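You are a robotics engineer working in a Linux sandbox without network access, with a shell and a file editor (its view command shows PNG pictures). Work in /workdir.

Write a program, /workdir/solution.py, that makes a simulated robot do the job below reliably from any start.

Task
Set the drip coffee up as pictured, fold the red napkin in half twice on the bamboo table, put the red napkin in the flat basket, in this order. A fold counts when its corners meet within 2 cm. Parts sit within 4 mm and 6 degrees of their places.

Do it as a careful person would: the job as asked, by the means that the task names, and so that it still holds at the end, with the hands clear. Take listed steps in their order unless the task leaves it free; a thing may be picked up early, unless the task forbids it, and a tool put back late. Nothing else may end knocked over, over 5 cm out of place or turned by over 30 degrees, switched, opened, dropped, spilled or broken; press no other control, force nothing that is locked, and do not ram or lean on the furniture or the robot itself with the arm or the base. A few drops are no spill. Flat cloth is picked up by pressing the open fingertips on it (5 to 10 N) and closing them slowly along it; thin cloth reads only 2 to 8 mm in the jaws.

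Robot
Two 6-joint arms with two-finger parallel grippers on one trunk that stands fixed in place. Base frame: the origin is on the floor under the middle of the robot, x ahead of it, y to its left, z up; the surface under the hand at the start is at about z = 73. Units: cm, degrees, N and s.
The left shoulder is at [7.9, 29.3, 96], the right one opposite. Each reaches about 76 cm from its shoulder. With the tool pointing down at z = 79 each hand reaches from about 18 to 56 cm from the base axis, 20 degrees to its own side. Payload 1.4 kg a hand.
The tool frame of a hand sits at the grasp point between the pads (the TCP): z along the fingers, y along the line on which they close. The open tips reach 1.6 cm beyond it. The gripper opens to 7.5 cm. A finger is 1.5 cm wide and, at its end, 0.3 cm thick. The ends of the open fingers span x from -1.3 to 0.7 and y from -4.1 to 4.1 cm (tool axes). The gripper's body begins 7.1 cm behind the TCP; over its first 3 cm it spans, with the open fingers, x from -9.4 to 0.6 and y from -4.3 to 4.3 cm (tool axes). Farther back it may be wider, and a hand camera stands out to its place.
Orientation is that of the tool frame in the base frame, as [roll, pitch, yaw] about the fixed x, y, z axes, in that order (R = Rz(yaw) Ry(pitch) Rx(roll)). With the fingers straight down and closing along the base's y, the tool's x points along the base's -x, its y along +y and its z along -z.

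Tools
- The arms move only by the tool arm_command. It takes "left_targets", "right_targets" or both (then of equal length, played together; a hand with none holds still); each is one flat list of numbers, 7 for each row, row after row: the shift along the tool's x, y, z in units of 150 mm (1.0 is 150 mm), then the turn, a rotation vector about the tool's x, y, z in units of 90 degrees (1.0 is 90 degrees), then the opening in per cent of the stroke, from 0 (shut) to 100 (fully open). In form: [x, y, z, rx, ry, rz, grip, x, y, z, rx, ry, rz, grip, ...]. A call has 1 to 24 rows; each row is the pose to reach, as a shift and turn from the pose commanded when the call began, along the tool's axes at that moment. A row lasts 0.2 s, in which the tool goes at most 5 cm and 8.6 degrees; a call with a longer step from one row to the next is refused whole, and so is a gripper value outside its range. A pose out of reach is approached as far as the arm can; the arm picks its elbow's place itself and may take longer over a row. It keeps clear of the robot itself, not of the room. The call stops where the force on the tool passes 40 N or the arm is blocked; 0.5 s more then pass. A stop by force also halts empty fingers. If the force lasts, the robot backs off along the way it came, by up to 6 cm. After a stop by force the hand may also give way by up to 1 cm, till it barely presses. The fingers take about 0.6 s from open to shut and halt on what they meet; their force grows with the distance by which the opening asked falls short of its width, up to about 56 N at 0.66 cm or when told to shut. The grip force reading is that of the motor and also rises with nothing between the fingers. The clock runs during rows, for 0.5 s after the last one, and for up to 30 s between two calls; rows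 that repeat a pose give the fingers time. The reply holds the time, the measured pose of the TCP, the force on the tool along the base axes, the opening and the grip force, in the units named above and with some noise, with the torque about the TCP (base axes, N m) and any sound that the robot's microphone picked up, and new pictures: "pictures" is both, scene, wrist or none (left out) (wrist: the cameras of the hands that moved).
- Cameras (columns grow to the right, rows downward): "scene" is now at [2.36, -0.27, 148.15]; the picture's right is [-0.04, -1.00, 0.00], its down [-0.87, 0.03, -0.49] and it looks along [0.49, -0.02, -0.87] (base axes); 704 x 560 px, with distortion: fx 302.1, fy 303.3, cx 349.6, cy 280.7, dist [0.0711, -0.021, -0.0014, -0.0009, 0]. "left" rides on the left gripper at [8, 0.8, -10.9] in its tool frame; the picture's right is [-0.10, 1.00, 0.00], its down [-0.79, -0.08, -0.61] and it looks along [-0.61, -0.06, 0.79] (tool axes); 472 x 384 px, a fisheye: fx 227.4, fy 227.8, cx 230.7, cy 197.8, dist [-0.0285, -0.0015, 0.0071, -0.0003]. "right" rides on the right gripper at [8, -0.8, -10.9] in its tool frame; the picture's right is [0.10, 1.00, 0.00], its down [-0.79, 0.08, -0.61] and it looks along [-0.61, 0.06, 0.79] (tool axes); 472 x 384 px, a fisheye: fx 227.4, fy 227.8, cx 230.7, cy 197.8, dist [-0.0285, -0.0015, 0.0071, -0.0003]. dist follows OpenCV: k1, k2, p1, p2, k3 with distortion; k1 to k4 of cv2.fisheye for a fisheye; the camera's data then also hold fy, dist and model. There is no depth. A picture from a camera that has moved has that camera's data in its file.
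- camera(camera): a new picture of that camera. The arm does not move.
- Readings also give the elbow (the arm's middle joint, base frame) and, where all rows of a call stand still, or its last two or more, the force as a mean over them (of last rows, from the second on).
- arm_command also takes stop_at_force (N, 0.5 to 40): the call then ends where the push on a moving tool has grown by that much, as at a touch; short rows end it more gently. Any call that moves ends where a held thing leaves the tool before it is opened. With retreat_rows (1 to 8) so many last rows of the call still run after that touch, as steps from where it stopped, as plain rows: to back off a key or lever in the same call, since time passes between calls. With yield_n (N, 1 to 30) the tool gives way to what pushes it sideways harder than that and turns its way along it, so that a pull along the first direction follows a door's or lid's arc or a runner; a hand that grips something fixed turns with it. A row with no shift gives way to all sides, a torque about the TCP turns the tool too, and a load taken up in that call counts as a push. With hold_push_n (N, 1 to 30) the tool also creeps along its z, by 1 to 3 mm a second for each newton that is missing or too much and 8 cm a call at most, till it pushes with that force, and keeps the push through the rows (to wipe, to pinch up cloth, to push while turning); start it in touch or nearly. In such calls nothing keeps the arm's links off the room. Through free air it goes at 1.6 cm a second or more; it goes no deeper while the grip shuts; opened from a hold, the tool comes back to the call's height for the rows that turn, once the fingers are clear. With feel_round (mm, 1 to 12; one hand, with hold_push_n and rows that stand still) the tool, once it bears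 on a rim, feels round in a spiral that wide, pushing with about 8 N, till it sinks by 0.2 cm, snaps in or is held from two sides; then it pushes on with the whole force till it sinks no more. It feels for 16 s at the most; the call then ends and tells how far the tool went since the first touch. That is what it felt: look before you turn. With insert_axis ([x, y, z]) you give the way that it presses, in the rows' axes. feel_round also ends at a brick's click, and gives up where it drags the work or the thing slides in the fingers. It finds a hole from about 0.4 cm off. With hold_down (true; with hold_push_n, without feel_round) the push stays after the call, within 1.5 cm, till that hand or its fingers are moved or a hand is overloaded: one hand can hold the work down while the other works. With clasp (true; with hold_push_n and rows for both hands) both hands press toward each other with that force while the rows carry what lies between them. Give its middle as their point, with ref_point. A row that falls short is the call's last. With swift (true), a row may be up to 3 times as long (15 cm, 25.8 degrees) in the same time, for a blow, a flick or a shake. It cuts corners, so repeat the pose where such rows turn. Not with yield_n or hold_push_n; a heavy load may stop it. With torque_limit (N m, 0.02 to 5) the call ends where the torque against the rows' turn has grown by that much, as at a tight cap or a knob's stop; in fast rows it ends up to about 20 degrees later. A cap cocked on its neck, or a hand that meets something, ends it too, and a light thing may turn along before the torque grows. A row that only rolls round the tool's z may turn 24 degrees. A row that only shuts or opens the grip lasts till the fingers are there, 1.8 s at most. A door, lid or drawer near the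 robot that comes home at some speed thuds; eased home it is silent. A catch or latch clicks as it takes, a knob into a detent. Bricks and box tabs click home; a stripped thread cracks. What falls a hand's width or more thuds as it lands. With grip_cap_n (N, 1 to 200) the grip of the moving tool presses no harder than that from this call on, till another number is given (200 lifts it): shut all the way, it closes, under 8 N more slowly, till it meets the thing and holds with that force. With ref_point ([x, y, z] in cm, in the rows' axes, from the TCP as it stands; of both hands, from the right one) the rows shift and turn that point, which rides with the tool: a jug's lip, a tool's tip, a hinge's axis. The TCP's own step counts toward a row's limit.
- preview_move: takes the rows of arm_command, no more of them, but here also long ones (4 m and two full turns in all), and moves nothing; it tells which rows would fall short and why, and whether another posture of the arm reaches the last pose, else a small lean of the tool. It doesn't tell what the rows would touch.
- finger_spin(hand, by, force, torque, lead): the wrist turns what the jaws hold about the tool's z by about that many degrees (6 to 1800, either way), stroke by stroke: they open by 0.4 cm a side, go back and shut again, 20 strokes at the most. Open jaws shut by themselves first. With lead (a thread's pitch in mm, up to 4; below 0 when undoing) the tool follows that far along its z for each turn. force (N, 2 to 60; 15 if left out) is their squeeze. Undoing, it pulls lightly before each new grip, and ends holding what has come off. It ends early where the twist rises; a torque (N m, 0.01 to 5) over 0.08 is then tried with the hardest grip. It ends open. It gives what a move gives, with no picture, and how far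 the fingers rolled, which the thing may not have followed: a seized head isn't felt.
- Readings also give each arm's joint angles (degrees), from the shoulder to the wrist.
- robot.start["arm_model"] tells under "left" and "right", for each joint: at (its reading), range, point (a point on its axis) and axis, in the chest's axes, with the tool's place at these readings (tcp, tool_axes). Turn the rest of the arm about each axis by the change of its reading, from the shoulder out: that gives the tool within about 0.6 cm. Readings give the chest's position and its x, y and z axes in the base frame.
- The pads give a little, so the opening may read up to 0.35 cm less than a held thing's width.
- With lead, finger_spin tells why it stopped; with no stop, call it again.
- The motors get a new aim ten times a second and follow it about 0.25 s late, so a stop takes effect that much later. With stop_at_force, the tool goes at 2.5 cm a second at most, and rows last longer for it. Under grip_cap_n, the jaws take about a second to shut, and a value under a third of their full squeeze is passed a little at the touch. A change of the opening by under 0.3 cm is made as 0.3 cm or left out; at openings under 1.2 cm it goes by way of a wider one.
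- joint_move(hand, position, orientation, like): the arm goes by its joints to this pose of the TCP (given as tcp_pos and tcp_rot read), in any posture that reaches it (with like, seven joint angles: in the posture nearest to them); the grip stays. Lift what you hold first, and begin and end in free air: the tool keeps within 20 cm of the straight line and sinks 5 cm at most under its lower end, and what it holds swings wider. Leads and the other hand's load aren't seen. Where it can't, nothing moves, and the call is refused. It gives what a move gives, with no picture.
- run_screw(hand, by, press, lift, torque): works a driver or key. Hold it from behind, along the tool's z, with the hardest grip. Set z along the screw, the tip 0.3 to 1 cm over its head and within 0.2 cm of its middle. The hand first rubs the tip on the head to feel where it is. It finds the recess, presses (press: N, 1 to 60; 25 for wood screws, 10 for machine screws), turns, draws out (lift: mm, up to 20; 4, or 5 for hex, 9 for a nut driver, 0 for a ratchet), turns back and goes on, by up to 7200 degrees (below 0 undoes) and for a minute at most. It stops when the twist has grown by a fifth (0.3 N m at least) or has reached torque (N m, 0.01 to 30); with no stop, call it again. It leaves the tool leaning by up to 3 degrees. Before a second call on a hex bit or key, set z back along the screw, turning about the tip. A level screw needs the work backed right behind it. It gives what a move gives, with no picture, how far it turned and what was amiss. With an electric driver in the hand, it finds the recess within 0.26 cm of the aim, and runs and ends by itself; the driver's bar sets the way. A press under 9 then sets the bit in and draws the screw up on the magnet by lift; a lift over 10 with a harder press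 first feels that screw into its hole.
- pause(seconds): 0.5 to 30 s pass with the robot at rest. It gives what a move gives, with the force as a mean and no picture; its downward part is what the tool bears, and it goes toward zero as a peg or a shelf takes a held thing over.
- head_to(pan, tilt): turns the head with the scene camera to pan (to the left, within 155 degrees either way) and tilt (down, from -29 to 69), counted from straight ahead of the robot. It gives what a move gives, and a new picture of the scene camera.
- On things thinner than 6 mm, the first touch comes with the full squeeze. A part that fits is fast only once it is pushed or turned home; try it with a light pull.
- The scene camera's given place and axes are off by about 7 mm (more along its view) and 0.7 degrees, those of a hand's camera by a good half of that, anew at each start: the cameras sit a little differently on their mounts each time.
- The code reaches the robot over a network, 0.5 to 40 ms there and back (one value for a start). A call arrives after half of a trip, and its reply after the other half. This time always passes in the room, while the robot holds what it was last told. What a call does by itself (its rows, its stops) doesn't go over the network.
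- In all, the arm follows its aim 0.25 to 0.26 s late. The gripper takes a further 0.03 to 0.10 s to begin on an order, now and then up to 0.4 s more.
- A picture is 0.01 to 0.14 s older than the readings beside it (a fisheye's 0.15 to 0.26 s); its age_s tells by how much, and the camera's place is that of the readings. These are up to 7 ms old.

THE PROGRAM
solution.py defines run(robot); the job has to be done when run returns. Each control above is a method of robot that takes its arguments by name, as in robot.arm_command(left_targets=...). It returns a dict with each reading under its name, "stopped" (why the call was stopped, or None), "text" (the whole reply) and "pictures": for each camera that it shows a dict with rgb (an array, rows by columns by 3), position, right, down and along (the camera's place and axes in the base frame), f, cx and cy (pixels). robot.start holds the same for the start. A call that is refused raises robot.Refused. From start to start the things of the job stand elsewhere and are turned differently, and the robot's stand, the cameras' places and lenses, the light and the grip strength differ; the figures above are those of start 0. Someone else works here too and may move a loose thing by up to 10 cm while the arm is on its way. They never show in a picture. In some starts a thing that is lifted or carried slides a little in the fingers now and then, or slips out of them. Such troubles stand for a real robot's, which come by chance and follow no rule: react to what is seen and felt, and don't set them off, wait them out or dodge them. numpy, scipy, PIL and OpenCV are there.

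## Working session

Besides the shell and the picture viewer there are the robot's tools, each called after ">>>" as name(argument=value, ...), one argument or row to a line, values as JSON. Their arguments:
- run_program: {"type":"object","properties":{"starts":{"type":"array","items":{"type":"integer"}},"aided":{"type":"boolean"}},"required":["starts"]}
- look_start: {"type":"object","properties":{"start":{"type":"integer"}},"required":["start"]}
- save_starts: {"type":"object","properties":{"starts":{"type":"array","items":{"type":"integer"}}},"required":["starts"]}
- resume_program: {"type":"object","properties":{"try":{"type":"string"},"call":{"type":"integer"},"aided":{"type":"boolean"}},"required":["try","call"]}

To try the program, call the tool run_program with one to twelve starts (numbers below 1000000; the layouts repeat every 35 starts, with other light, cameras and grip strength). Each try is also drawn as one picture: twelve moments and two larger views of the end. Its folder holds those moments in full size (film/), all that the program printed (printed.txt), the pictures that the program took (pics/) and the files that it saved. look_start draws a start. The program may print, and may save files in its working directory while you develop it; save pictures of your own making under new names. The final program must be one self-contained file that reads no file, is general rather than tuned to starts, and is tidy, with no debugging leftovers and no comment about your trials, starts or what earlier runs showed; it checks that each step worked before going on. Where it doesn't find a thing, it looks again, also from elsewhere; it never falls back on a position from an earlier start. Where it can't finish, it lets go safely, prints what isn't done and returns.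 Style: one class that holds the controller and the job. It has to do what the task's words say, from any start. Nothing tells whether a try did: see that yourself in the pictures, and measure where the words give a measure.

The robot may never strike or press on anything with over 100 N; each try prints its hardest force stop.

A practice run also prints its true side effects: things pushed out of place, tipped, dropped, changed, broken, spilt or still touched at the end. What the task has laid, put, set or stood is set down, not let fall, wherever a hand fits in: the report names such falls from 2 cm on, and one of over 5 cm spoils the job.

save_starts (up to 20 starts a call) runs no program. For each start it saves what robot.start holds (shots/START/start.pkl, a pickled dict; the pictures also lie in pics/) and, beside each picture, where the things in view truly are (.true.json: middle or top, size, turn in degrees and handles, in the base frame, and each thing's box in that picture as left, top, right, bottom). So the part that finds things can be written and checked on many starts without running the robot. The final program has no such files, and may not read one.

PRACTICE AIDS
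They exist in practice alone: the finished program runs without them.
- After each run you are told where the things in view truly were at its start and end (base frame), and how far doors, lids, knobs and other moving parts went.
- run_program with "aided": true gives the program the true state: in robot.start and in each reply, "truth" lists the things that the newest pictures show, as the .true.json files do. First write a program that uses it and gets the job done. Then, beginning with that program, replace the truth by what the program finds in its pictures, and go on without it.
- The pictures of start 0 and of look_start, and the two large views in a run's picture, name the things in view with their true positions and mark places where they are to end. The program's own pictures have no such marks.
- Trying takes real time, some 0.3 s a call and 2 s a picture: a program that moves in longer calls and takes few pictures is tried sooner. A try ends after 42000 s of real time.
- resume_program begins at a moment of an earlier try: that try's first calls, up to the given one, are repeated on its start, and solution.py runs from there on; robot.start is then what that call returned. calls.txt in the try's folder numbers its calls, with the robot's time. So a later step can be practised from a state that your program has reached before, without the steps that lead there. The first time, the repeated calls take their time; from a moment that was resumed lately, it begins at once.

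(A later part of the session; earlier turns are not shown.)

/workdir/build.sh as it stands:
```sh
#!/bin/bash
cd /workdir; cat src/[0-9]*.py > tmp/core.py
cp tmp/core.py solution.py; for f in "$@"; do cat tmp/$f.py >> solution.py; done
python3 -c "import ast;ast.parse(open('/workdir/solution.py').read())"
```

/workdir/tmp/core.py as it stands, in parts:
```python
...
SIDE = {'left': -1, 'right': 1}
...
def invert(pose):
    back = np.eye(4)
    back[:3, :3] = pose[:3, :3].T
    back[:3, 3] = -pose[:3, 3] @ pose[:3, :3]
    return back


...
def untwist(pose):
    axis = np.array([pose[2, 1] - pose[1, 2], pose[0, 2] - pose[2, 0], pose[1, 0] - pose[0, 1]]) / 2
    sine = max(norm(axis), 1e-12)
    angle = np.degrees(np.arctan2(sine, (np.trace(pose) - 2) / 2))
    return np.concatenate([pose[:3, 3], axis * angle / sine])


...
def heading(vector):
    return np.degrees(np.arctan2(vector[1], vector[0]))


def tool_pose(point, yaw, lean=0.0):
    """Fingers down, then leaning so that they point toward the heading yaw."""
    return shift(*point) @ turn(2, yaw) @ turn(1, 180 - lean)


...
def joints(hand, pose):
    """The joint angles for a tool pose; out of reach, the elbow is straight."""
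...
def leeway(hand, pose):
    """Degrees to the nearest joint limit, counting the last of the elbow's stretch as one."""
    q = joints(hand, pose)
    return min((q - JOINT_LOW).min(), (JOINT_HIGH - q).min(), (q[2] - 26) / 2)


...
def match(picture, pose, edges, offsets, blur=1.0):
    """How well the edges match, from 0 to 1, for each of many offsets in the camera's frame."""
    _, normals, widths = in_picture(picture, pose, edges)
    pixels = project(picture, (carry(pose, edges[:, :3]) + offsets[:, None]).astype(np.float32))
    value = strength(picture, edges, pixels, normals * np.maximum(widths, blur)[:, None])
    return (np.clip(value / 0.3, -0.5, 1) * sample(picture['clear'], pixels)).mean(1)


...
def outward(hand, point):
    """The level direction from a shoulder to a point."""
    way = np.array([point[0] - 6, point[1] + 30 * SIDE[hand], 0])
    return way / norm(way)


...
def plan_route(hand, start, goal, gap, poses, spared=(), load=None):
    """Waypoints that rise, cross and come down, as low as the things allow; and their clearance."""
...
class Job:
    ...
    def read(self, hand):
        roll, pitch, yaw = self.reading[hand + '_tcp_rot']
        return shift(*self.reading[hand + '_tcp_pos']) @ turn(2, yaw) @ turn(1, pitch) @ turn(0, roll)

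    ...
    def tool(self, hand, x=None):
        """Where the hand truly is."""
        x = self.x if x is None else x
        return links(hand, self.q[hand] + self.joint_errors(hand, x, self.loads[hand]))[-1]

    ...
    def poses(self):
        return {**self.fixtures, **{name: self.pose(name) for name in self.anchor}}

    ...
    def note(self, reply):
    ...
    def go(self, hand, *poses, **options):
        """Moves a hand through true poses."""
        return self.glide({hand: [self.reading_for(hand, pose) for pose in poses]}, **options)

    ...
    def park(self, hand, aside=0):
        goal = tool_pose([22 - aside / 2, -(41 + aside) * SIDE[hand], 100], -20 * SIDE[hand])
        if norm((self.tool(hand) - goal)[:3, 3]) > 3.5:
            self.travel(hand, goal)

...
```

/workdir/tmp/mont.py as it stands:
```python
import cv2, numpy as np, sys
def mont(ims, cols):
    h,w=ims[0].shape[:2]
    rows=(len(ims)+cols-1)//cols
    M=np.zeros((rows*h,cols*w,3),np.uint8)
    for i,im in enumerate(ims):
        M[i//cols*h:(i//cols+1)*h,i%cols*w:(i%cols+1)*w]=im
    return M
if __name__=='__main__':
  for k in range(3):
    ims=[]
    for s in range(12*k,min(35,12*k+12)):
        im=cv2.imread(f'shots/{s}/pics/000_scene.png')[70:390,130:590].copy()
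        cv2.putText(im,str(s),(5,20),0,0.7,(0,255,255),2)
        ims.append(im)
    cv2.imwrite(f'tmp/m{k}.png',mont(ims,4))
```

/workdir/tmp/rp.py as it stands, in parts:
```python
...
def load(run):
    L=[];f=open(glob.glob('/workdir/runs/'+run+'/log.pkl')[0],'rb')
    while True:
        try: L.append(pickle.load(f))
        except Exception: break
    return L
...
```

```bash
cd /workdir; cat > tmp/lg.py <<'E'
import sys,re,glob
run=sys.argv[1];a=int(sys.argv[2]) if len(sys.argv)>2 else 0;b=int(sys.argv[3]) if len(sys.argv)>3 else 9999
L=open(glob.glob('/workdir/runs/'+run+'/out.txt')[0]).read().split('\n');obs=''
def sq(s): return re.sub(r'\s+',' ',s).replace('[ ','[').replace(' ]',']').replace('0.','.').replace('. ',' ')
def sq(s): return re.sub(r'(?<![\d])0\.(?=\d)','.',re.sub(r'\s+',' ',s).replace('[ ','[').replace(' ]',']'))
for l in L:
    if l.startswith('  obs'): obs+=' '+sq(l.strip().replace('tilt ','t').replace('obs','o'));continue
    m=re.match(r'#(\d+) t(\d+) w\d+ (\S*) (\w) (\d+) (\[.*?\]) lag (\[.*?\]) F (\[.*?\]) gap (\S+) (\S+) ?(.*)',l)
    if m:
        if a<=int(m[1])<=b: print(m[1],m[3][-14:],m[4],sq(m[6]) if 'v' in sys.argv else '','L'+sq(m[7]) if 'v' in sys.argv else '','F'+m[8].replace(' ','') if 'f' in sys.argv else '','g'+m[9],m[11],obs)
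        obs=''
    elif l.strip() and not l.startswith('  ') : print(obs,l[:200]);obs=''
E
python3 tmp/lg.py 011_start21 0 110
```

```text
1 ey>park>travel l    g7.49  
2 ey>park>travel r    g7.49  
5 take>travel r    g7.49   o0 s o1 r ser:93 lid:100 tum:51 | tumbler off [-12.62 1.23 -1.02] t.0 ERR [-.05 .12 -.07] tt0
6 take r    g7.49   o2 r ser:84 lid:91 pre:62 tum:64 | tumbler off [-12.61 1.22 -1.02] t.0 ERR [-.03 .11 -.07] tt0
7 take>nudge r    g7.49   o3 r ser:81 lid:91 pre:52 tum:63 | tumbler off [-12.6 1.22 -1.01] t.1 ERR [-.02 .11 -.07] tt0
8 take>nudge r    g7.49   o4 r ser:82 lid:95 pre:61 tum:63 | tumbler off [-12.61 1.22 -1.01] t.1 ERR [-.02 .11 -.07] tt0
9 take>nudge r    g7.49   o5 r ser:83 lid:93 pre:51 tum:59 | tumbler off [-12.6 1.22 -1.01] t.1 ERR [-.02 .11 -.07] tt0
10 take>fingers r    g5.98  
11 take>fingers r    g5.35  
12 take r    g5.35   o6 r ser:85 lid:100 pre:59 tum:63 | tumbler off [-13.16 .99 -.06] t1.7 ERR [.12 .15 -.12] tt2
13 et_down>travel r    g5.35   o7 r ser:92 tum:62 | tumbler off [-.59 .14 2.32] t1.3 ERR [.08 -.04 -.13] tt1
14 set_down>nudge r    g5.35   o8 r ser:88 tum:71 | tumbler off [-.16 .09 1.29] t.4 ERR [.05 -.01 -.07] tt0
15 set_down>nudge r    g5.35   o9 r ser:86 tum:60 | tumbler off [-.1 .06 1.33] t.4 ERR [.01 -.05 -.13] tt0
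16 set_down>nudge r    g5.35   o10 r ser:86 tum:62 | tumbler off [.07 -.04 1.36] t.2 ERR [.06 -.05 -.1] tt0
17 set_down>nudge r    g5.35   o11 r ser:84 tum:69 | tumbler off [.03 -.02 1.16] t.2 ERR [.02 -.03 -.09] tt0
18 set_down>nudge r    g5.35   o12 r ser:84 tum:64 | tumbler off [-0. -.05 .85] t.2 ERR [-.01 -.06 -.11] tt0
19 set_down>nudge r    g5.35   o13 r ser:85 tum:62 | tumbler off [.1 -.14 .34] t.2 ERR [-.01 -.03 -.12] tt1
20 set_down>nudge r    g5.35   o14 r ser:82 tum:48 | tumbler off [.12 -.1 .19] t.1 ERR [0. -0. -.06] tt0
21 set_down>nudge r    g5.35   o15 r ser:82 tum:55 | tumbler off [.12 -.09 .2] t.3 ERR [-.02 -.01 -.06] tt1
22 t_down>fingers r    g5.95  
23 t_down>fingers r    g7.46   o16 r ser:81 tum:49 | tumbler off [.25 -0. .1] t.8 ERR [.14 .05 -.16] tt0
24 down>travel_up r    g7.46   o17 r ser:88 tum:67 | tumbler off [.23 -0. .11] t.7 ERR [.12 .05 -.14] tt0
25 take>travel r    g7.46   o18 r ser:80 phi:96 lid:75 tea:80 pre:91 pot:57 tum?29 | phin off [-22.18 -6.82 -8.36] t.6 ERR [-.18 .25 .14] tt0
26 take r    g7.46   o19 r ser:79 phi:95 lid:82 tea:80 pot:46 tum?18 | phin off [-22.19 -6.81 -8.36] t.6 ERR [-.18 .26 .14] tt0
27 take>nudge r    g7.46   o20 r ser:73 phi:92 lid:80 tea:82 pot!44/48 tum?24 | phin off [-22.19 -6.8 -8.36] t.6 ERR [-.19 .27 .14] tt0
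28 take>fingers r    g5.86  
29 take>fingers r    g5.35  
30 take r    g5.35   o21 r ser:82 phi:94 lid:82 tea:80 pre:92 pot:52 tum!14/37 | phin off [-22.67 -6.83 -7.18] t1.3 ERR [-.21 .26 .02] tt1
31 et_down>travel r    g5.35   o22 r ser:87 phi:75 tum:60 | phin off [-.16 -.23 2.37] t.7 ERR [-.07 -.06 .07] tt0
32 set_down>nudge r    g5.35   o23 r ser:85 phi:78 tum:61 | phin off [-.07 .04 1.35] t.6 ERR [-.04 -.09 .05] tt1
33 set_down>nudge r    g5.35   o24 r ser:86 phi:78 tum:62 | phin off [-.08 .05 .35] t.5 ERR [-.06 -.09 .05] tt1
34 set_down>nudge r    g5.35   o25 r ser:84 phi:73 tum:62 | phin off [.05 .09 .98] t.5 ERR [-.04 -.05 .07] tt0
35 set_down>nudge r    g5.35   o26 r ser:85 phi:80 tum:52 | phin off [.02 -0. .73] t.9 ERR [-.06 -.12 .03] tt1
36 set_down>nudge r    g5.35   o27 r ser:87 phi:80 tum:60 | phin off [-.14 .05 .12] t.7 ERR [-.02 -.08 .02] tt0
37 set_down>nudge r    g5.35   o28 r ser:86 phi:82 tum:67 | phin off [-.04 .04 .26] t.7 ERR [-.13 -.09 -.04] tt0
38 set_down>nudge r    g5.35   o29 r ser:84 phi:84 tum:66 | phin off [-0. -.01 .03] t.8 ERR [-.1 -.14 .02] tt0
39 t_down>fingers r    g5.88  
40 t_down>fingers r    g7.49   o30 r ser:84 phi:83 tum:62 | phin off [.04 .07 .02] t1.1 ERR [-.01 -.08 .02] tt0
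41 down>travel_up r    g7.49   o31 r ser:85 phi:82 tum:67 | phin off [.02 .06 .01] t.9 ERR [-.01 -.08 .01] tt0
42 take>travel r    g3.38   o32 r ser:83 phi?45 lid:78 tea:86 pre:94 tum!10/34 | press off [-23.63 2.62 -11.22] t.7 ERR [-.03 .31 .03] tt0
43 take r    g3.38   o33 r ser:72 lid:59 tea:94 pre:97 tum!16/21 | press off [-23.63 2.61 -11.21] t.7 ERR [-.03 .3 .04] tt0
44 take>nudge r    g3.38   o34 r ser:69 lid:55 tea:80 pre:82 tum!10/22 | press off [-23.63 2.6 -11.21] t.7 ERR [-.03 .3 .04] tt0
45 take>nudge r    g3.38   o35 r ser:69 lid:59 tea:88 pre:97 tum!15/31 | press off [-23.64 2.59 -11.2] t.7 ERR [-.04 .29 .05] tt0
46 take>nudge r    g3.38   o36 r ser:74 lid:61 tea:88 pre:94 tum!13/27 | press off [-23.64 2.58 -11.2] t.7 ERR [-.04 .28 .05] tt0
47 take>fingers r    g1.68  
48 take>fingers r    g1.18  
49 take r    g1.18   o37 r ser:85 phi?33 lid:76 tea:86 pre:85 tum!22/28 | press off [-23.8 2.48 -7.23] t.7 ERR [.01 .29 .02] tt0
51 et_down>travel r    g1.18   o38 r ser:95 phi:78 pre!46/42 tum:57 | press off [-.27 .23 5.28] t.4 ERR [-.17 .03 .03] tt0
52 set_down>nudge r    g1.18   o39 r ser:98 phi:81 pre!42/42 tum:54 | press off [.11 .05 4.1] t.7 ERR [-.18 -.05 .15] tt1
53 set_down>nudge r    g1.18   o40 r ser:94 phi:78 tum:62 | press off [-.16 -.08 2.97] t1.0 ERR [-.14 .02 .12] tt1
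54 set_down>nudge r    g1.18   o41 r ser:93 phi:87 pre!35/35 tum:61 | press off [.25 .05 4.02] t.2 ERR [-.06 .04 .17] tt0
55 set_down>nudge r    g1.18   o42 r ser:97 phi:78 tum:56 | press off [-.17 -.18 3.1] t1.0 ERR [-.16 -.07 .15] tt1
56 set_down>nudge r    g1.18   o43 r ser:96 phi:83 pre!28/44 tum:70 | press off [.11 -.08 3.73] t.2 ERR [-.2 -.08 .08] tt0
57 set_down>nudge r    g1.18   o44 r ser:91 phi:80 pre!42/42 tum:59 | press off [0. -.04 3.96] t.4 ERR [-.2 -.14 .11] tt0
58 set_down>nudge r    g1.18   o45 r ser:95 phi:76 pre!0/0 tum:63 | press off [-.06 .05 3.33] t.5 ERR [-.15 -.05 .08] tt1
59 set_down>nudge r    g1.18   o46 r ser:98 phi:80 tum:61 | press off [-.05 .05 3.] t.6 ERR [-.05 .05 .15] tt1
60 set_down>nudge r    g1.18   o47 r ser:93 phi:65 tum:58 | press off [-.1 .02 2.29] t.6 ERR [-.09 .01 .14] tt1
61 set_down>nudge r    g1.18   o48 r ser:92 phi:78 tum:62 | press off [-0. .04 1.64] t.4 ERR [-.1 .04 .09] tt0
62 set_down>nudge r    g1.18   o49 r ser:89 phi:79 tum:67 | press off [-.01 -.04 .5] t.2 ERR [-.12 -.04 .05] tt0
63 set_down>nudge r    g1.18   o50 r ser:87 phi:87 tum:80 | press off [.02 -.07 .3] t.4 ERR [-.08 -.06 .05] tt0
64 set_down>nudge r    g1.18   o51 r ser:87 phi:87 tum:71 | press off [.02 -.07 .09] t.4 ERR [-.08 -.06 .14] tt0
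65 t_down>fingers r    g1.75  
66 t_down>fingers r    g3.36   o52 r ser:88 phi:83 tum:66 | press off [.04 -.05 -.01] t.5 ERR [-.06 -.04 .84] tt0
67 down>travel_up r    g3.36   o53 r ser:95 phi:85 tum:61 | press off [.04 -.05 -.01] t.6 ERR [-.06 -.03 .84] tt0
68 take>travel r    g3.65   o54 r ser:91 phi?38 lid:93 tea:82 tum?30 bas:80 | lid off [-12.2 -7.46 -13.93] t.4 ERR [-.12 .14 .17] tt0
69 take r    g3.65   o55 r ser:81 lid:72 tea:89 pot?43 tum?25 | lid off [-12.19 -7.46 -13.93] t.4 ERR [-.11 .14 .17] tt0
70 take>nudge r    g3.65   o56 r ser:82 lid:61 tea:88 pot?22 tum?20 | lid off [-12.19 -7.46 -13.93] t.4 ERR [-.11 .14 .17] tt0
71 take>fingers r    g1.97  
72 take>fingers r    g1.44  
73 take r    g1.44   o57 r ser:84 lid:77 tea:86 pot?29 | lid off [-12.32 -7.47 -12.62] t.5 ERR [-.04 .13 .18] tt0
74 et_down>travel r    g1.44   o58 r ser:95 phi:80 lid!46/46 tum:61 | lid off [-.12 -.25 2.62] t.6 ERR [.06 .04 .12] tt0
75 set_down>nudge r    g1.44   o59 r ser:95 phi:79 lid!50/50 tum:64 | lid off [-.06 .08 1.34] t.5 ERR [.02 -.02 .14] tt0
76 set_down>nudge r    g1.44   o60 r ser:93 phi:80 lid!40/46 tum:68 | lid off [-.14 .07 .63] t.7 ERR [.05 -.03 .13] tt1
77 set_down>nudge r    g1.44   o61 r ser:94 phi:77 lid!48/46 tum:68 | lid off [.08 .16 .63] t.3 ERR [.06 -.05 .13] tt0
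78 set_down>nudge r    g1.44   o62 r ser:92 phi:75 lid!51/48 tum:63 | lid off [-.05 .07 .62] t.5 ERR [.03 -.04 .22] tt1
79 set_down>nudge r    g1.44   o63 r ser:96 phi:82 lid!54/51 tum:63 | lid off [-.03 .03 .86] t.5 ERR [.05 .03 .16] tt0
80 set_down>nudge r    g1.44   o64 r ser:94 phi:81 lid!46/46 tum:68 | lid off [-.06 -.02 .41] t.6 ERR [.02 -.02 .21] tt0
81 set_down>nudge r    g1.44   o65 r ser:91 phi:76 tum:60 | lid off [.02 .03 .03] t.3 ERR [0. .02 .13] tt0
82 t_down>fingers r    g2.04  
83 t_down>fingers r    g3.65   o66 r ser:96 phi:75 lid:92 tum:65 | lid off [-.03 .01 -.14] t1.1 ERR [-.08 .02 .06] tt0
84 down>travel_up r    g3.65   o67 r ser:94 phi:72 tum:73 | lid off [-.03 0. -.14] t1.1 ERR [-.08 .02 .06] tt0
85 take>travel r    g6.34   o68 r ser:86 tea:97 pot:74 tum?29 bas:59 | pot off [-26.21 -5.96 -.97] t.1 ERR [-.11 .42 -.01] tt0
86 take r    g6.34   o69 r tea:52 pot!29/25 bas!37/43 | pot off [-26.2 -5.96 -.97] t.1 ERR [-.11 .42 -.01] tt0
87 take>nudge r    g6.34   o70 r pot!41/54 bas:74 | pot off [-26.2 -5.96 -.97] t.1 ERR [-.11 .41 -0.] tt0
88 take>nudge r    g6.34   o71 r pot:49 bas:67 | pot off [-26.2 -5.96 -.97] t.1 ERR [-.11 .42 -.01] tt0
89 take>fingers r    g4.63  
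90 take>fingers r    g4.1  
91 take r    g4.1   o72 r pot:64 bas:71 | pot off [-26.71 -6.04 .46] t1.7 ERR [-.04 .44 -.08] tt1
93 et_down>travel r    g4.1   o73 r ser:77 pot:52 tum:43 | pot off [-.36 -.25 2.51] t.9 ERR [-.05 .1 -.23] tt0
94 set_down>nudge r    g4.1   o74 r ser:77 pot:58 tum!32/43 | pot off [-.15 -.19 1.59] t.6 ERR [-.03 .08 -.25] tt1
95 set_down>nudge r    g4.1   o75 r ser:70 pot:58 tum:35/53 | pot off [.1 .06 1.26] t.2 ERR [-.11 .04 -.28] tt1
96 set_down>nudge r    g4.1   o76 r ser:69 pot:63 tum:41 | pot off [.08 .07 1.19] t.1 ERR [-.13 .06 -.24] tt1
97 set_down>nudge r    g4.1   o77 r ser:67 pot:55 tum:53 | pot off [-.02 .08 1.02] t.1 ERR [-.13 .06 -.21] tt1
98 set_down>nudge r    g4.1   o78 r ser:60 pot:55 tum:50 | pot off [-.14 .14 .68] t.3 ERR [-.05 .1 -.26] tt0
99 set_down>nudge r    g4.1   o79 r ser:66 pot:55 tum:53 | pot off [-.08 -.05 .95] t.4 ERR [-.07 .14 -.29] tt1
100 set_down>nudge r    g4.1   o80 r ser:75 pot:69 tum:49 | pot off [.08 .05 1.28] t.4 ERR [-.01 .12 -.26] tt0
101 set_down>nudge r    g4.1   o81 r ser:72 pot!44/36 tum:49 | pot off [.03 -.04 .98] t.3 ERR [-.06 .14 -.35] tt0
102 set_down>nudge r    g4.1   o82 r ser:69 pot:55 tum:51 | pot off [.01 -.03 .87] t.2 ERR [-.09 .04 -.27] tt0
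103 set_down>nudge r    g4.1   o83 r ser:65 pot:55 tum:53 | pot off [.05 -.02 .61] t.1 ERR [-.06 .06 -.23] tt0
104 set_down>nudge r    g4.1   o84 r ser:65 pot:36/77 tum:54 | pot off [-.1 -.16 .5] t7.6 ERR [-.02 .06 -.06] tt0
105 set_down>nudge r    g4.1   o85 r ser!52/52 pot:83 tum!21/31 | pot off [-.15 -.05 .69] t.6 ERR [-.04 .13 -.05] tt7
106 set_down>nudge r    g4.1   o86 r ser:61 pot:44/84 tum!27/24 | pot off [-.02 .27 .64] t1.3 ERR [.17 .4 -.3] tt7
107 set_down>nudge r    g4.1   o87 r ser:62 pot:52 tum:42 | pot off [-.02 -.09 1.16] t.5 ERR [.08 .38 -.28] tt6
108 set_down>nudge r    g4.1   o88 r ser:61 pot:68 tum!34/38 | pot off [-.05 -.16 1.16] t.1 ERR [.14 .31 -.27] tt6
109 set_down>nudge r    g4.1   o89 r ser:61 pot:84 tum:42 | pot off [-.02 -.08 1.19] t.4 ERR [.06 .28 -.35] tt6
110 set_down>nudge r    g4.1   o90 r ser:65 pot!36/43 tum:47 | pot off [.1 -.07 1.64] t.1 ERR [.1 .3 -.3] tt5
 o130 s ser:89 phi?35 tea:82 pot:53 tum?19 bas:84 | pot off [-.73 .14 .41] t4.3 ERR [-.61 .23 .17] tt0 Traceback (most recent call last):
 <run_path>.Trouble: the pot is not in its place
 END 162 24.557679942
```

```bash
cd /workdir; python3 tmp/rp.py 011_start21 pot 2.0 85 69 71 72 75 80 83 85 88; cp tmp/a.png tmp/b.png; python3 tmp/rp.py 011_start21 phin 2.0 85 20 23 30 38 44 51 60 66;  python3 tmp/lg.py 011_start1 24 70 v f | cut -c1-230 | tail -22
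```

```text
45 set_down>nudge r [60.74 -16.58 80.98] L[-.24 -.12 -.28] F[-1.4,0.0,-0.7] g5.44   o34 r ser:83 tum:60 | tumbler off [.02 -.02 .24] t.0 ERR [.08 0. -.01] tt0
46 set_down>nudge r [60.74 -16.58 80.99] L[-.22 -.15 -.04] F[0.6,-0.8,0.2] g5.44   o35 r ser:84 tum:62 | tumbler off [.02 -.03 .24] t.1 ERR [.08 0. -0.] tt0
47 set_down>nudge r [60.76 -16.57 80.98] L[-.19 -.15 .18] F[0.6,0.9,0.5] g5.44   o36 r ser:82 tum:64 | tumbler off [.05 -.02 .25] t.1 ERR [-0. .01 0.] tt0
48 set_down>nudge r [60.55 -16.59 81.34] L[-.35 -.18 -.86] F[0.2,0.2,-2.2] g5.44   o37 r ser:86 tum:72 | tumbler off [-.21 -.06 .62] t.5 ERR [.07 -.02 -.03] tt1
49 set_down>nudge r [60.72 -16.55 81.98] L[-.42 -.16 -.83] F[5.1,1.7,-1.3] g5.44   o38 r ser:85 tum:75 | tumbler off [-.03 -.01 1.24] t.2 ERR [.13 .03 .09] tt1
50 set_down>nudge r [60.66 -16.57 81.7] L[-.4 -.22 -.59] F[0.4,-0.1,-0.8] g5.44   o39 r ser:82 tum:78 | tumbler off [-.12 -.04 .96] t.5 ERR [-.03 .01 .01] tt1
51 set_down>nudge r [60.81 -16.53 81.52] L[-.33 -.2 -.32] F[0.3,0.0,-0.8] g5.44   o40 r ser:84 tum:76 | tumbler off [.06 .01 .79] t.2 ERR [.03 -.06 .04] tt0
52 set_down>nudge r [60.74 -16.55 81.01] L[-.33 -.17 -.39] F[-0.3,0.1,-0.8] g5.44   o41 r ser:84 tum:61 | tumbler off [-.01 -.01 .29] t.2 ERR [.06 .03 .04] tt0
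53 set_down>nudge r [60.79 -16.54 80.99] L[-.27 -.17 -.13] F[0.1,-0.2,1.2] g5.44   o42 r ser:85 tum:75 | tumbler off [.07 .01 .28] t.1 ERR [.02 -.06 .03] tt0
54 t_down>fingers r [60.91 -16.54 80.88] L[-.12 -.14 -.2] F[-0.6,-1.1,0.4] g6.05  
55 t_down>fingers r [61.11 -16.49 81.12] L[.02 -.09 -0.] F[0.1,0.6,0.4] g7.45   o43 r ser:83 tum:72 | tumbler off [.16 .02 .22] t.8 ERR [.05 .04 -.03] tt0
56 down>travel_up r [59.81 -16.79 84.73] L[-.02 -0. -.47] F[0.0,-0.4,-0.3] g7.45   o44 r ser:89 tum:91 | tumbler off [.14 .01 .23] t.7 ERR [.05 .03 -.02] tt0
57 take>travel r [39.09 -19.76 78.64] L[.19 -.01 .13] F[0.9,0.1,0.4] g7.45   o45 r ser?37 phi:91 tea:81 pre:61 pot:41/68 tum!31/26 bas:91 | phin off [-21.6 -3.1 -8.44] t.7 ERR [-.04 -.01 .06] tt0
58 take r [39.01 -19.77 78.56] L[.03 .03 .09] F[-0.1,0.1,1.1] g7.45   o46 r ser:67 phi:90 tea:83 pre:67 pot:70 tum!29/29 bas:86 | phin off [-21.61 -3.09 -8.43] t.7 ERR [-.05 .01 .07] tt0
59 take>nudge r [38.97 -19.79 78.19] L[.07 .09 .12] F[-0.4,0.0,0.7] g7.45   o47 r phi:91 tea:72 pre:73 pot:74 tum!26/36 bas:90 | phin off [-21.61 -3.09 -8.43] t.7 ERR [-.05 .01 .07] tt0
60 take>fingers r [38.94 -19.79 78.15] L[.05 .08 .08] F[-0.1,0.2,0.1] g5.92  
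61 take>fingers r [38.84 -19.8 78.12] L[-.07 .07 .05] F[-1.5,0.2,0.7] g5.34  
62 take r [38.41 -19.96 79.22] L[-.4 -.1 -.46] F[-0.4,-0.1,-0.4] g5.34   o48 r phi:94 tea:80 pre:67 pot:74 tum:45 bas:100 | phin off [-22.12 -3.15 -7.34] t1.7 ERR [-.11 .05 .06] tt1
63 et_down>travel r [38.38 -20.01 87.8] L[0. 0. 0.] F[-0.6,-0.2,0.0] g1.6 stopped in row 6 (right hand): the held thing left the tool; the comma 
 Traceback (most recent call last):
 <run_path>.Trouble: the arm met something on its way
 END 63 9.620347003
```

View /workdir/tmp/b.png

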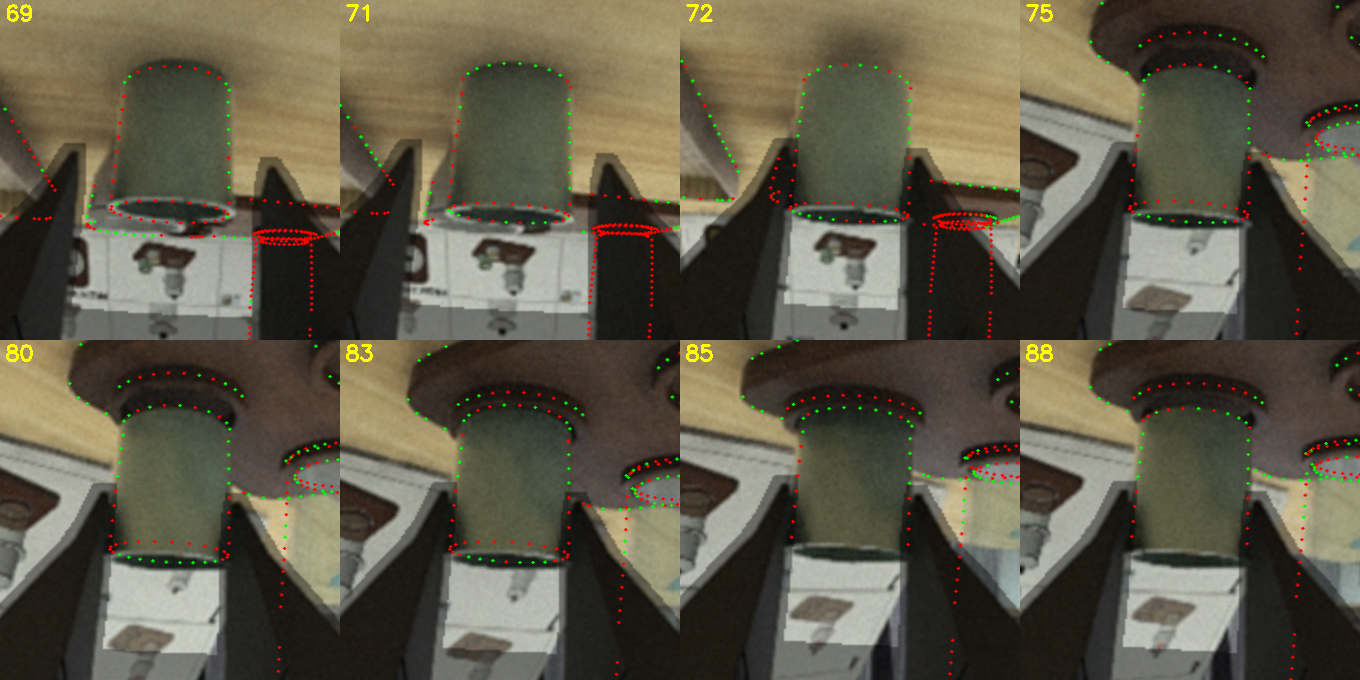

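View /workdir/tmp/a.png

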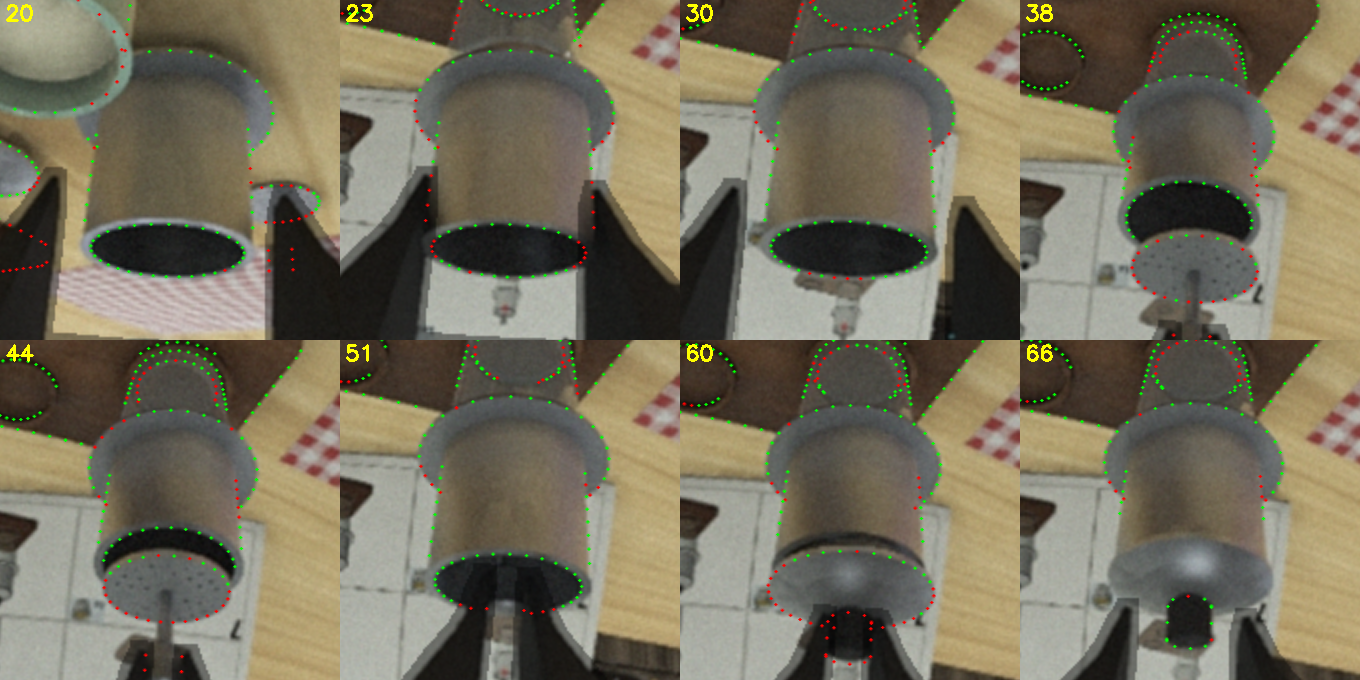

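```bash
cd /workdir; python3 tmp/lg.py 011_start6 44 70 | cut -c1-200; python3 tmp/lg.py 011_start14 62 80 | cut -c1-200; ls runs/011_start6/pics | tail -3
```

```text
44 ke>park>travel l    g7.5  
46 take>travel r    g3.39   o31 r ser:85 phi?25 lid:100 tea:97 pre:88 pot:73 tum!33/34 | press off [-26.76 5.71 -11.14] t.4 ERR [-.06 -.29 .11] tt0
47 take r    g3.39   o32 r ser:85 phi?18 lid:89 tea:89 pre:94 pot:75 tum!21/38 | press off [-26.77 5.7 -11.14] t.4 ERR [-.07 -.31 .11] tt0
48 take>nudge r    g3.39   o33 r ser:84 lid:89 tea:84 pre:94 pot:72 tum!15/28 | press off [-26.77 5.7 -11.14] t.4 ERR [-.07 -.3 .11] tt0
49 take>nudge r    g3.39   o34 r ser:85 lid:87 tea:86 pre:97 pot:76 tum!15/36 | press off [-26.77 5.7 -11.13] t.4 ERR [-.07 -.31 .12] tt0
50 take>nudge r    g3.39   o35 r ser:84 lid:89 tea:82 pre:97 pot:80 tum!16/35 | press off [-26.78 5.69 -11.13] t.4 ERR [-.07 -.31 .12] tt0
51 take>nudge r    g3.39   o36 r ser:84 lid:87 tea:82 pre:97 pot:78 tum!20/29 | press off [-26.78 5.69 -11.13] t.4 ERR [-.08 -.31 .12] tt0
52 take>fingers r    g1.7  
53 take>fingers r    g0.0  
54 take>fingers r    g3.39  
55 ey>park>travel l    g7.5  
56 ey>park>travel r    g3.39  
58 ey>park>travel l    g7.5   o37 s ser:95 phi:58 lid:80 tea!0/0 pre:82 pot!3/9 tum:43 bas:51 | press off [-26.79 5.7 -11.12] t.3 ERR [-.09 -.31 .13] tt0
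59 ey>park>travel r    g3.39  
61 ey>park>travel l    g7.5   o38 s ser:93 phi:58 lid:70 tea!0/0 pre:70 pot!1/13 tum:48 bas:51 | press off [-26.81 5.67 -11.12] t.3 ERR [-.11 -.33 .13] tt0
62 ey>park>travel r    g3.39  
 o39 s ser:93 phi:58 lid:98 tea!0/8 pre:79 pot!0/17 tum:45 bas:54 | press off [-26.82 5.66 -11.12] t.3 ERR [-.12 -.34 .13] tt0 Traceback (most recent call last):
 <run_path>.Trouble: not found: tea, pot
 END 63 10.922390027
62 set_down>nudge r    g1.19   o50 r ser:98 phi:67 pre!25/50 tum:78 | press off [.08 -.01 3.47] t.5 ERR [-.11 -.01 .02] tt0
63 set_down>nudge r    g1.19   o51 r ser:97 phi:63 pre!28/50 tum:76 | press off [.04 .03 3.53] t.5 ERR [-.06 .03 .08] tt0
64 set_down>nudge r    g1.19   o52 r ser:97 phi:63 tum:85 | press off [.03 -.04 3.16] t.5 ERR [-.07 -.05 .01] tt0
65 set_down>nudge r    g1.19   o53 r ser:98 phi:62 tum:82 | press off [-.02 -.12 2.6] t.5 ERR [-.11 -.02 .05] tt0
66 set_down>nudge r    g1.19   o54 r ser:97 phi:59 tum:90 | press off [.09 -.04 1.79] t.4 ERR [-.02 .05 .04] tt1
67 set_down>nudge r    g1.19   o55 r ser:97 phi:68 tum:84 | press off [.1 -.03 1.02] t.4 ERR [-0. -.03 .07] tt0
68 set_down>nudge r    g1.19   o56 r ser:98 phi:75 tum:86 | press off [.1 -.03 .29] t.5 ERR [.01 -.03 .04] tt0
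69 set_down>nudge r    g1.19   o57 r ser:94 phi:78 tum:93 | press off [-.01 -.07 -.55] t.6 ERR [-0. .03 -0.] tt0
70 t_down>fingers r    g1.67  
71 t_down>fingers r    g3.38   o58 r ser:93 phi:72 tum:85 | press off [.09 -.03 -.41] t.4 ERR [.19 -.03 .44] tt0
72 down>travel_up r    g3.38   o59 r ser:96 phi:79 tum:86 | press off [.09 -.03 -.41] t.4 ERR [.19 -.03 .44] tt0
73 ey>park>travel r    g3.38  
 o60 s ser:93 phi:65 lid:90 tea:77 pot:56 tum:60 bas:84 | press off [.09 -.03 -.41] t.4 ERR [.19 -.04 .44] tt0 Traceback (most recent call last):
 <run_path>.Trouble: no room to handle the press
 END 74 12.3932189
077_scene.png
080_scene.json
080_scene.png
```

```bash
cd /workdir; python3 tmp/lg.py 011_start6 51 54 v f| cut -c1-120; python3 tmp/rp.py 011_start6 press 2.0 110 31 36 36r; cp tmp/a.png tmp/b.png;  python3 tmp/rp.py 011_start6 lid 4.0 55 37 37r 39;  python3 -c "
import cv2,numpy as np
cv2.imwrite('/workdir/tmp/a.png',np.vstack([cv2.imread('/workdir/tmp/b.png'),cv2.imread('/workdir/tmp/a.png')]))"
```

```text
51 take>nudge r [25.14 -18.41 82.28] L[-5.26 -5.74 5.55] F[0.7,-0.6,-0.3] g3.39   o36 r ser:84 lid:87 tea:82 pre:97 pot:
52 take>fingers r [25.17 -18.33 82.34] L[-5.21 -5.67 5.61] F[0.2,-0.2,-1.2] g1.7  
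53 take>fingers r [25.18 -18.35 82.35] L[-5.18 -5.72 5.62] F[-0.7,-0.3,0.0] g0.0  
54 take>fingers r [25.17 -18.32 82.36] L[-5.21 -5.67 5.62] F[-0.1,-0.3,-1.5] g3.39  
 o39 s ser:93 phi:58 lid:98 tea!0/8 pre:79 pot!0/17 tum:45 bas:54 | press off [-26.82 5.66 -11.12] t.3 ERR [-.12 -.34 .1
 <run_path>.Trouble: not found: tea, pot
 END 63 10.922390027
```

View /workdir/tmp/a.png

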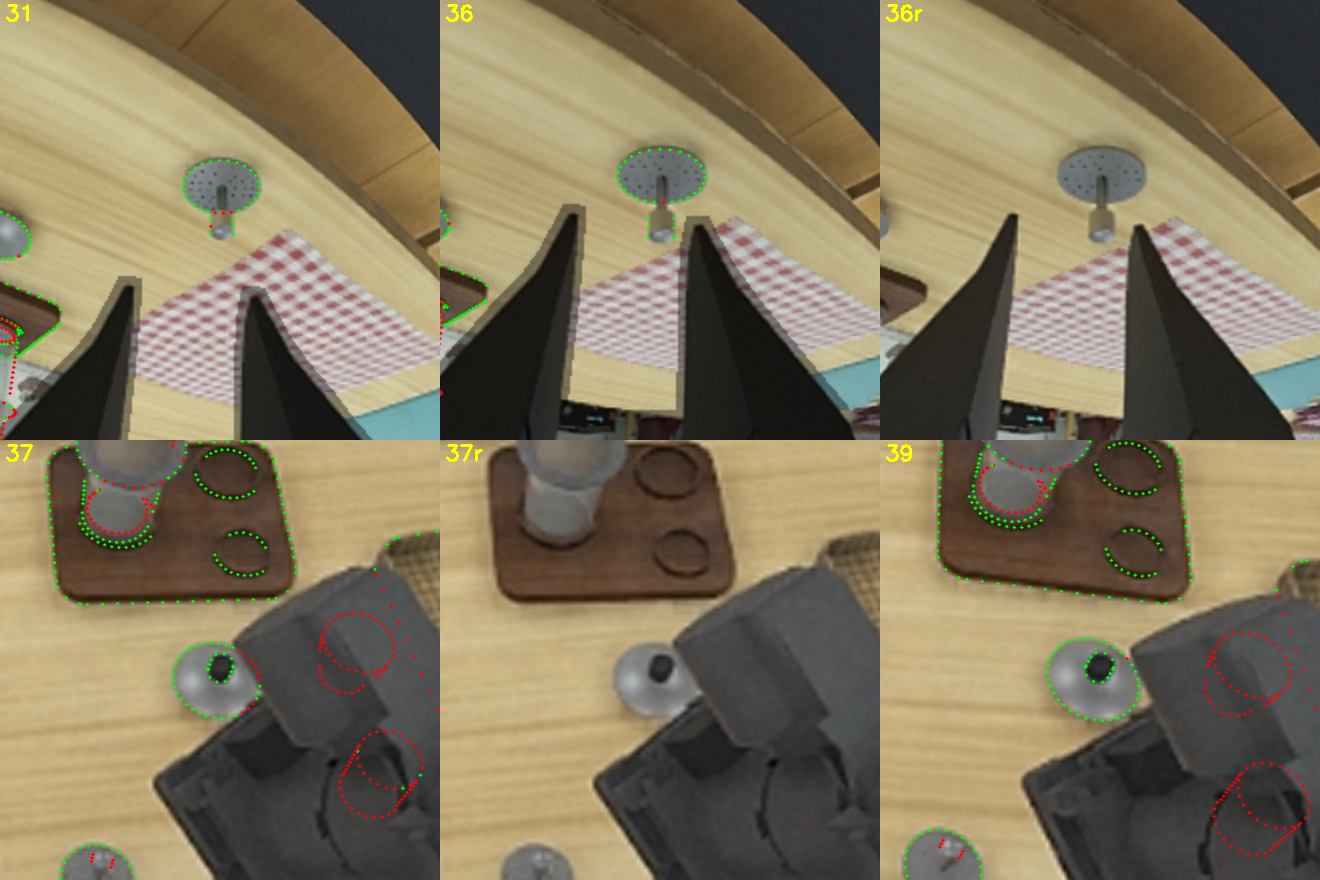

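```bash
cd /workdir; sed -n '1,2p;43,47p;55,56p' runs/011_start6/calls.txt | cut -c1-300; grep -E "^#(1|2|5|43|44|46|47|55|56|59) " runs/011_start6/out.txt | cut -c1-170; cd tmp; python3 - <<'E'
from rp import *
L=load('011_start6')
for k in (0,30,31,32,37):
    r=L[k]['state']['reading'];print(k,[ (h,r[h+'_tcp_pos'],r[h+'_tcp_rot'],r[h+'_joint angles'], joints(h,L[k]['state']['aim'][h]).round(0)) for h in SIDE],r.get('stopped'))
print(r.keys())
E
```

```text
1 1.4 s arm_command
2 4.6 s arm_command
43 84.5 s arm_command
44 89.0 s arm_command
45 92.4 s arm_command
46 93.5 s arm_command
47 95.8 s arm_command
55 111.5 s arm_command
56 112.6 s arm_command
#1 t1 w3 survey>park>travel l 21 [26.92 -0.83 99.21] lag [  4.89 -41.99  -0.67] F [0.5, 0.8, -1.6] gap 7.5 0.0 
#2 t5 w9 survey>park>travel r 13 [ 22.09 -41.    99.91] lag [ 0.05 -0.04 -0.1 ] F [1.0, 0.1, 0.0] gap 7.5 0.0 
#5 t12 w31 take>park>travel l 34 [27.43 23.52 99.02] lag [  5.46 -17.56  -0.97] F [1.4, -0.9, 0.2] gap 7.5 0.0 
#43 t84 w274 set_down>travel_up r 3 [ 57.15 -18.38  85.86] lag [0.03 0.07 0.41] F [-1.0, 0.6, 0.3] gap 7.49 0.1 
#44 t89 w281 take>park>travel l 18 [27.47 23.49 98.9 ] lag [  5.49 -17.68  -1.09] F [-0.1, -1.1, -0.3] gap 7.5 0.1 
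#46 t94 w292 take>travel r 27 [ 24.78 -18.88  87.32] lag [-5.32 -5.63  5.6 ] F [-0.2, -0.1, 0.8] gap 3.39 0.0 
#47 t96 w298 take r 8 [ 24.79 -18.88  83.28] lag [-5.2  -5.6   5.61] F [-0.5, 0.0, -0.2] gap 3.39 0.0 
#55 t112 w337 survey>park>travel l 18 [27.5  23.41 98.84] lag [  5.51 -17.71  -1.14] F [0.8, -0.4, 1.1] gap 7.5 0.1 
#56 t113 w340 survey>park>travel r 21 [ 24.21 -19.22  86.02] lag [  2.54  20.78 -14.4 ] F [-0.5, 0.1, -0.7] gap 3.39 0.1 
#59 t120 w355 survey>park>travel r 21 [ 24.23 -19.23  86.03] lag [  5.    25.67 -14.36] F [-0.3, -0.5, -1.0] gap 3.39 0.1 
0 [('left', [27.0, -0.92, 99.54], [179.5, -0.1, 179.8], [50.7, 30.7, 0.0, 61.9, 87.9, 90.3, 50.5], array([-32.,  -8., 107.,  81.,  90., -12.])), ('right', [22.16, -41.11, 100.11], [180.0, 0.6, 160.0], [-31.9, -7.6, 0.0, 106.8, 80.2, 89.9, -12.0], array([-32.,  -8., 107.,  81.,  90., -12.]))] None
30 [('left', [27.61, 23.51, 99.13], [179.9, 0.5, -168.6], [12.5, -1.8, 0.0, 103.7, 77.7, 90.3, 23.9], array([-32.,  -8., 107.,  81.,  90., -12.])), ('right', [56.55, -19.28, 85.75], [-179.7, 20.2, -177.2], [12.4, 51.0, 0.0, 59.1, 50.0, 93.6, 9.0], array([12., 51., 60., 49., 94.,  9.]))] None
31 [('left', [27.6, 23.41, 99.1], [179.9, 0.5, -168.7], [12.6, -1.8, 0.0, 103.8, 77.6, 90.3, 23.9], array([-32.,  -8., 107.,  81.,  90., -12.])), ('right', [24.14, -19.49, 87.1], [179.7, 23.9, -147.5], [29.5, -22.5, 0.0, 148.4, 30.2, 88.5, -2.8], array([ 34.,   5., 142.,  10.,  90.,  -1.]))] None
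32 [('left', [27.59, 23.41, 99.09], [179.9, 0.5, -168.7], [12.6, -1.8, 0.0, 103.8, 77.6, 90.3, 23.9], array([-32.,  -8., 107.,  81.,  90., -12.])), ('right', [24.01, -19.55, 82.97], [179.7, 23.4, -147.4], [29.5, -15.9, 0.0, 155.1, 17.4, 88.5, -2.9], array([ 35.,  13., 145.,  -2.,  90.,  -1.]))] None
37 [('left', [27.63, 23.37, 99.05], [179.8, 0.4, -168.6], [12.7, -1.7, 0.0, 103.8, 77.5, 90.3, 24.2], array([-32.,  -8., 107.,  81.,  90., -12.])), ('right', [23.63, -19.86, 85.84], [179.6, 23.7, -146.8], [29.0, -22.4, 0.0, 151.5, 27.3, 87.9, -3.8], array([-33.,  -7., 107.,  83.,  89., -13.]))] None
dict_keys(['stopped', 'clock', 'left_tcp_pos', 'left_tcp_rot', 'left_force', 'left_moment', 'left_finger_gap', 'left_finger_force', 'left_joint angles', 'left_elbow', 'right_tcp_pos', 'right_tcp_rot', 'right_force', 'right_moment', 'right_finger_gap', 'right_finger_force', 'right_joint angles', 'right_elbow', 'chest position', 'chest axes', 'head pan, tilt', 'truth'])
```

```bash
cd /workdir; cat > tmp/probe.py <<'E'

def run(robot):
    j=Job(robot);f=open('out.txt','w')
    def P(*a): print(*a,file=f,flush=True)
    def rows(h,poses): return [float(v) for p in poses for v in (*untwist(invert(j.aim[h])@p)/np.repeat([15,90],3),100)]
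    P(robot.start['left_tcp_pos'],robot.start['right_tcp_pos'])
    goal=tool_pose([22,41,100],20)
    way,_=plan_route('left',j.tool('left'),goal,7.5,j.poses())
    P([w[:3,3].round(1) for w in way])
    r=robot.preview_move(left_targets=rows('left',way));P({k:v for k,v in r.items() if k!='pictures'})
    j.go('left',*way);P(j.reading['text'])
    j.aim['left']=j.read('left')
    j.park('right');j.park('left');P(j.reading['text'][:300])
    r=robot.joint_move(hand='right',position=j.reading['right_tcp_pos'],orientation=j.reading['right_tcp_rot']);P(j.reading['clock'],j.reading['right_tcp_pos'],r['text']);j.note(r);j.aim['right']=j.read('right')
    for lean in (0,22,40):
      for z in (78,88,98):
        P('lean',lean,'z',z)
        for x in (16,20,24,28,32):
            line='';
            for y in (-40,-30,-20,-10,0,10):
                p=tool_pose([x,y,z],heading(outward('right',[x,y])),lean)
                t=robot.preview_move(right_targets=rows('right',[tool_pose([38,-25,95],10,lean),p]))['text']
                line+=' %s%3d'%('S' if 'itself' in t or 'robot' in t else 'x' if 'short' in t and 'no row' not in t.lower() else '.',leeway('right',p))
                if (x,y,z)==(20,-20,88): keep=t
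            P(x,line)
      P(keep)
E
./build.sh probe
```

```text
(no output)
```

>>> run_program(
  starts=[6],
)

```text
start 6: the program ran to its end; ended at 10 s after 275 calls; force stops 0; side effects: none; picture: runs/012_start6/film.png
truly, at the start (base frame, cm): coffee server middle [56.1, -22.8, 73.9], turned -94.0 degrees; small tumbler middle [38.5, -13.8, 76.9], turned -152.0 degrees; phin cup middle [31.0, -23.6, 76.0], turned -172.0 degrees; phin press middle [29.7, -13.2, 75.0], turned -174.0 degrees; phin lid middle [42.5, -23.5, 74.5], turned -86.0 degrees; milk pot middle [33.9, -31.6, 75.3], turned -95.0 degrees; small tea cup middle [42.5, -32.3, 75.1], turned -91.0 degrees; red napkin middle [45.2, 7.6, 73.0], its own corners [[29.3, 23.1, 73.1], [29.8, -7.2, 73.1], [60.2, -7.3, 73.1], [59.6, 23.0, 73.1]], 100% lying open; bamboo table top [60.0, 21.5, 73.0], turned -90.0 degrees; guest basket top [42.6, -47.4, 73.4], turned -85.0 degrees; flat basket middle [42.6, -47.4, 74.2], turned -85.0 degrees; coffee leaflet middle [75.3, -23.4, 86.3], turned -90.0 degrees
truly, at the end (base frame, cm): coffee server middle [56.1, -22.8, 73.9], turned -94.0 degrees; small tumbler middle [38.5, -13.8, 76.9], turned -152.0 degrees; phin cup middle [31.0, -23.6, 76.0], turned -172.0 degrees; phin press middle [29.7, -13.2, 75.0], turned -174.0 degrees; phin lid middle [42.5, -23.5, 74.5], turned -86.0 degrees; milk pot middle [33.9, -31.6, 75.3], turned -95.0 degrees; small tea cup middle [42.5, -32.3, 75.1], turned -91.0 degrees; red napkin middle [45.2, 7.6, 73.0], its own corners [[29.3, 23.1, 73.1], [29.8, -7.2, 73.1], [60.2, -7.3, 73.1], [59.6, 23.0, 73.1]], 100% lying open; bamboo table top [60.0, 21.5, 73.0], turned -90.0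 degrees; guest basket top [42.6, -47.4, 73.4], turned -85.0 degrees; flat basket middle [42.6, -47.4, 74.2], turned -85.0 degrees
```

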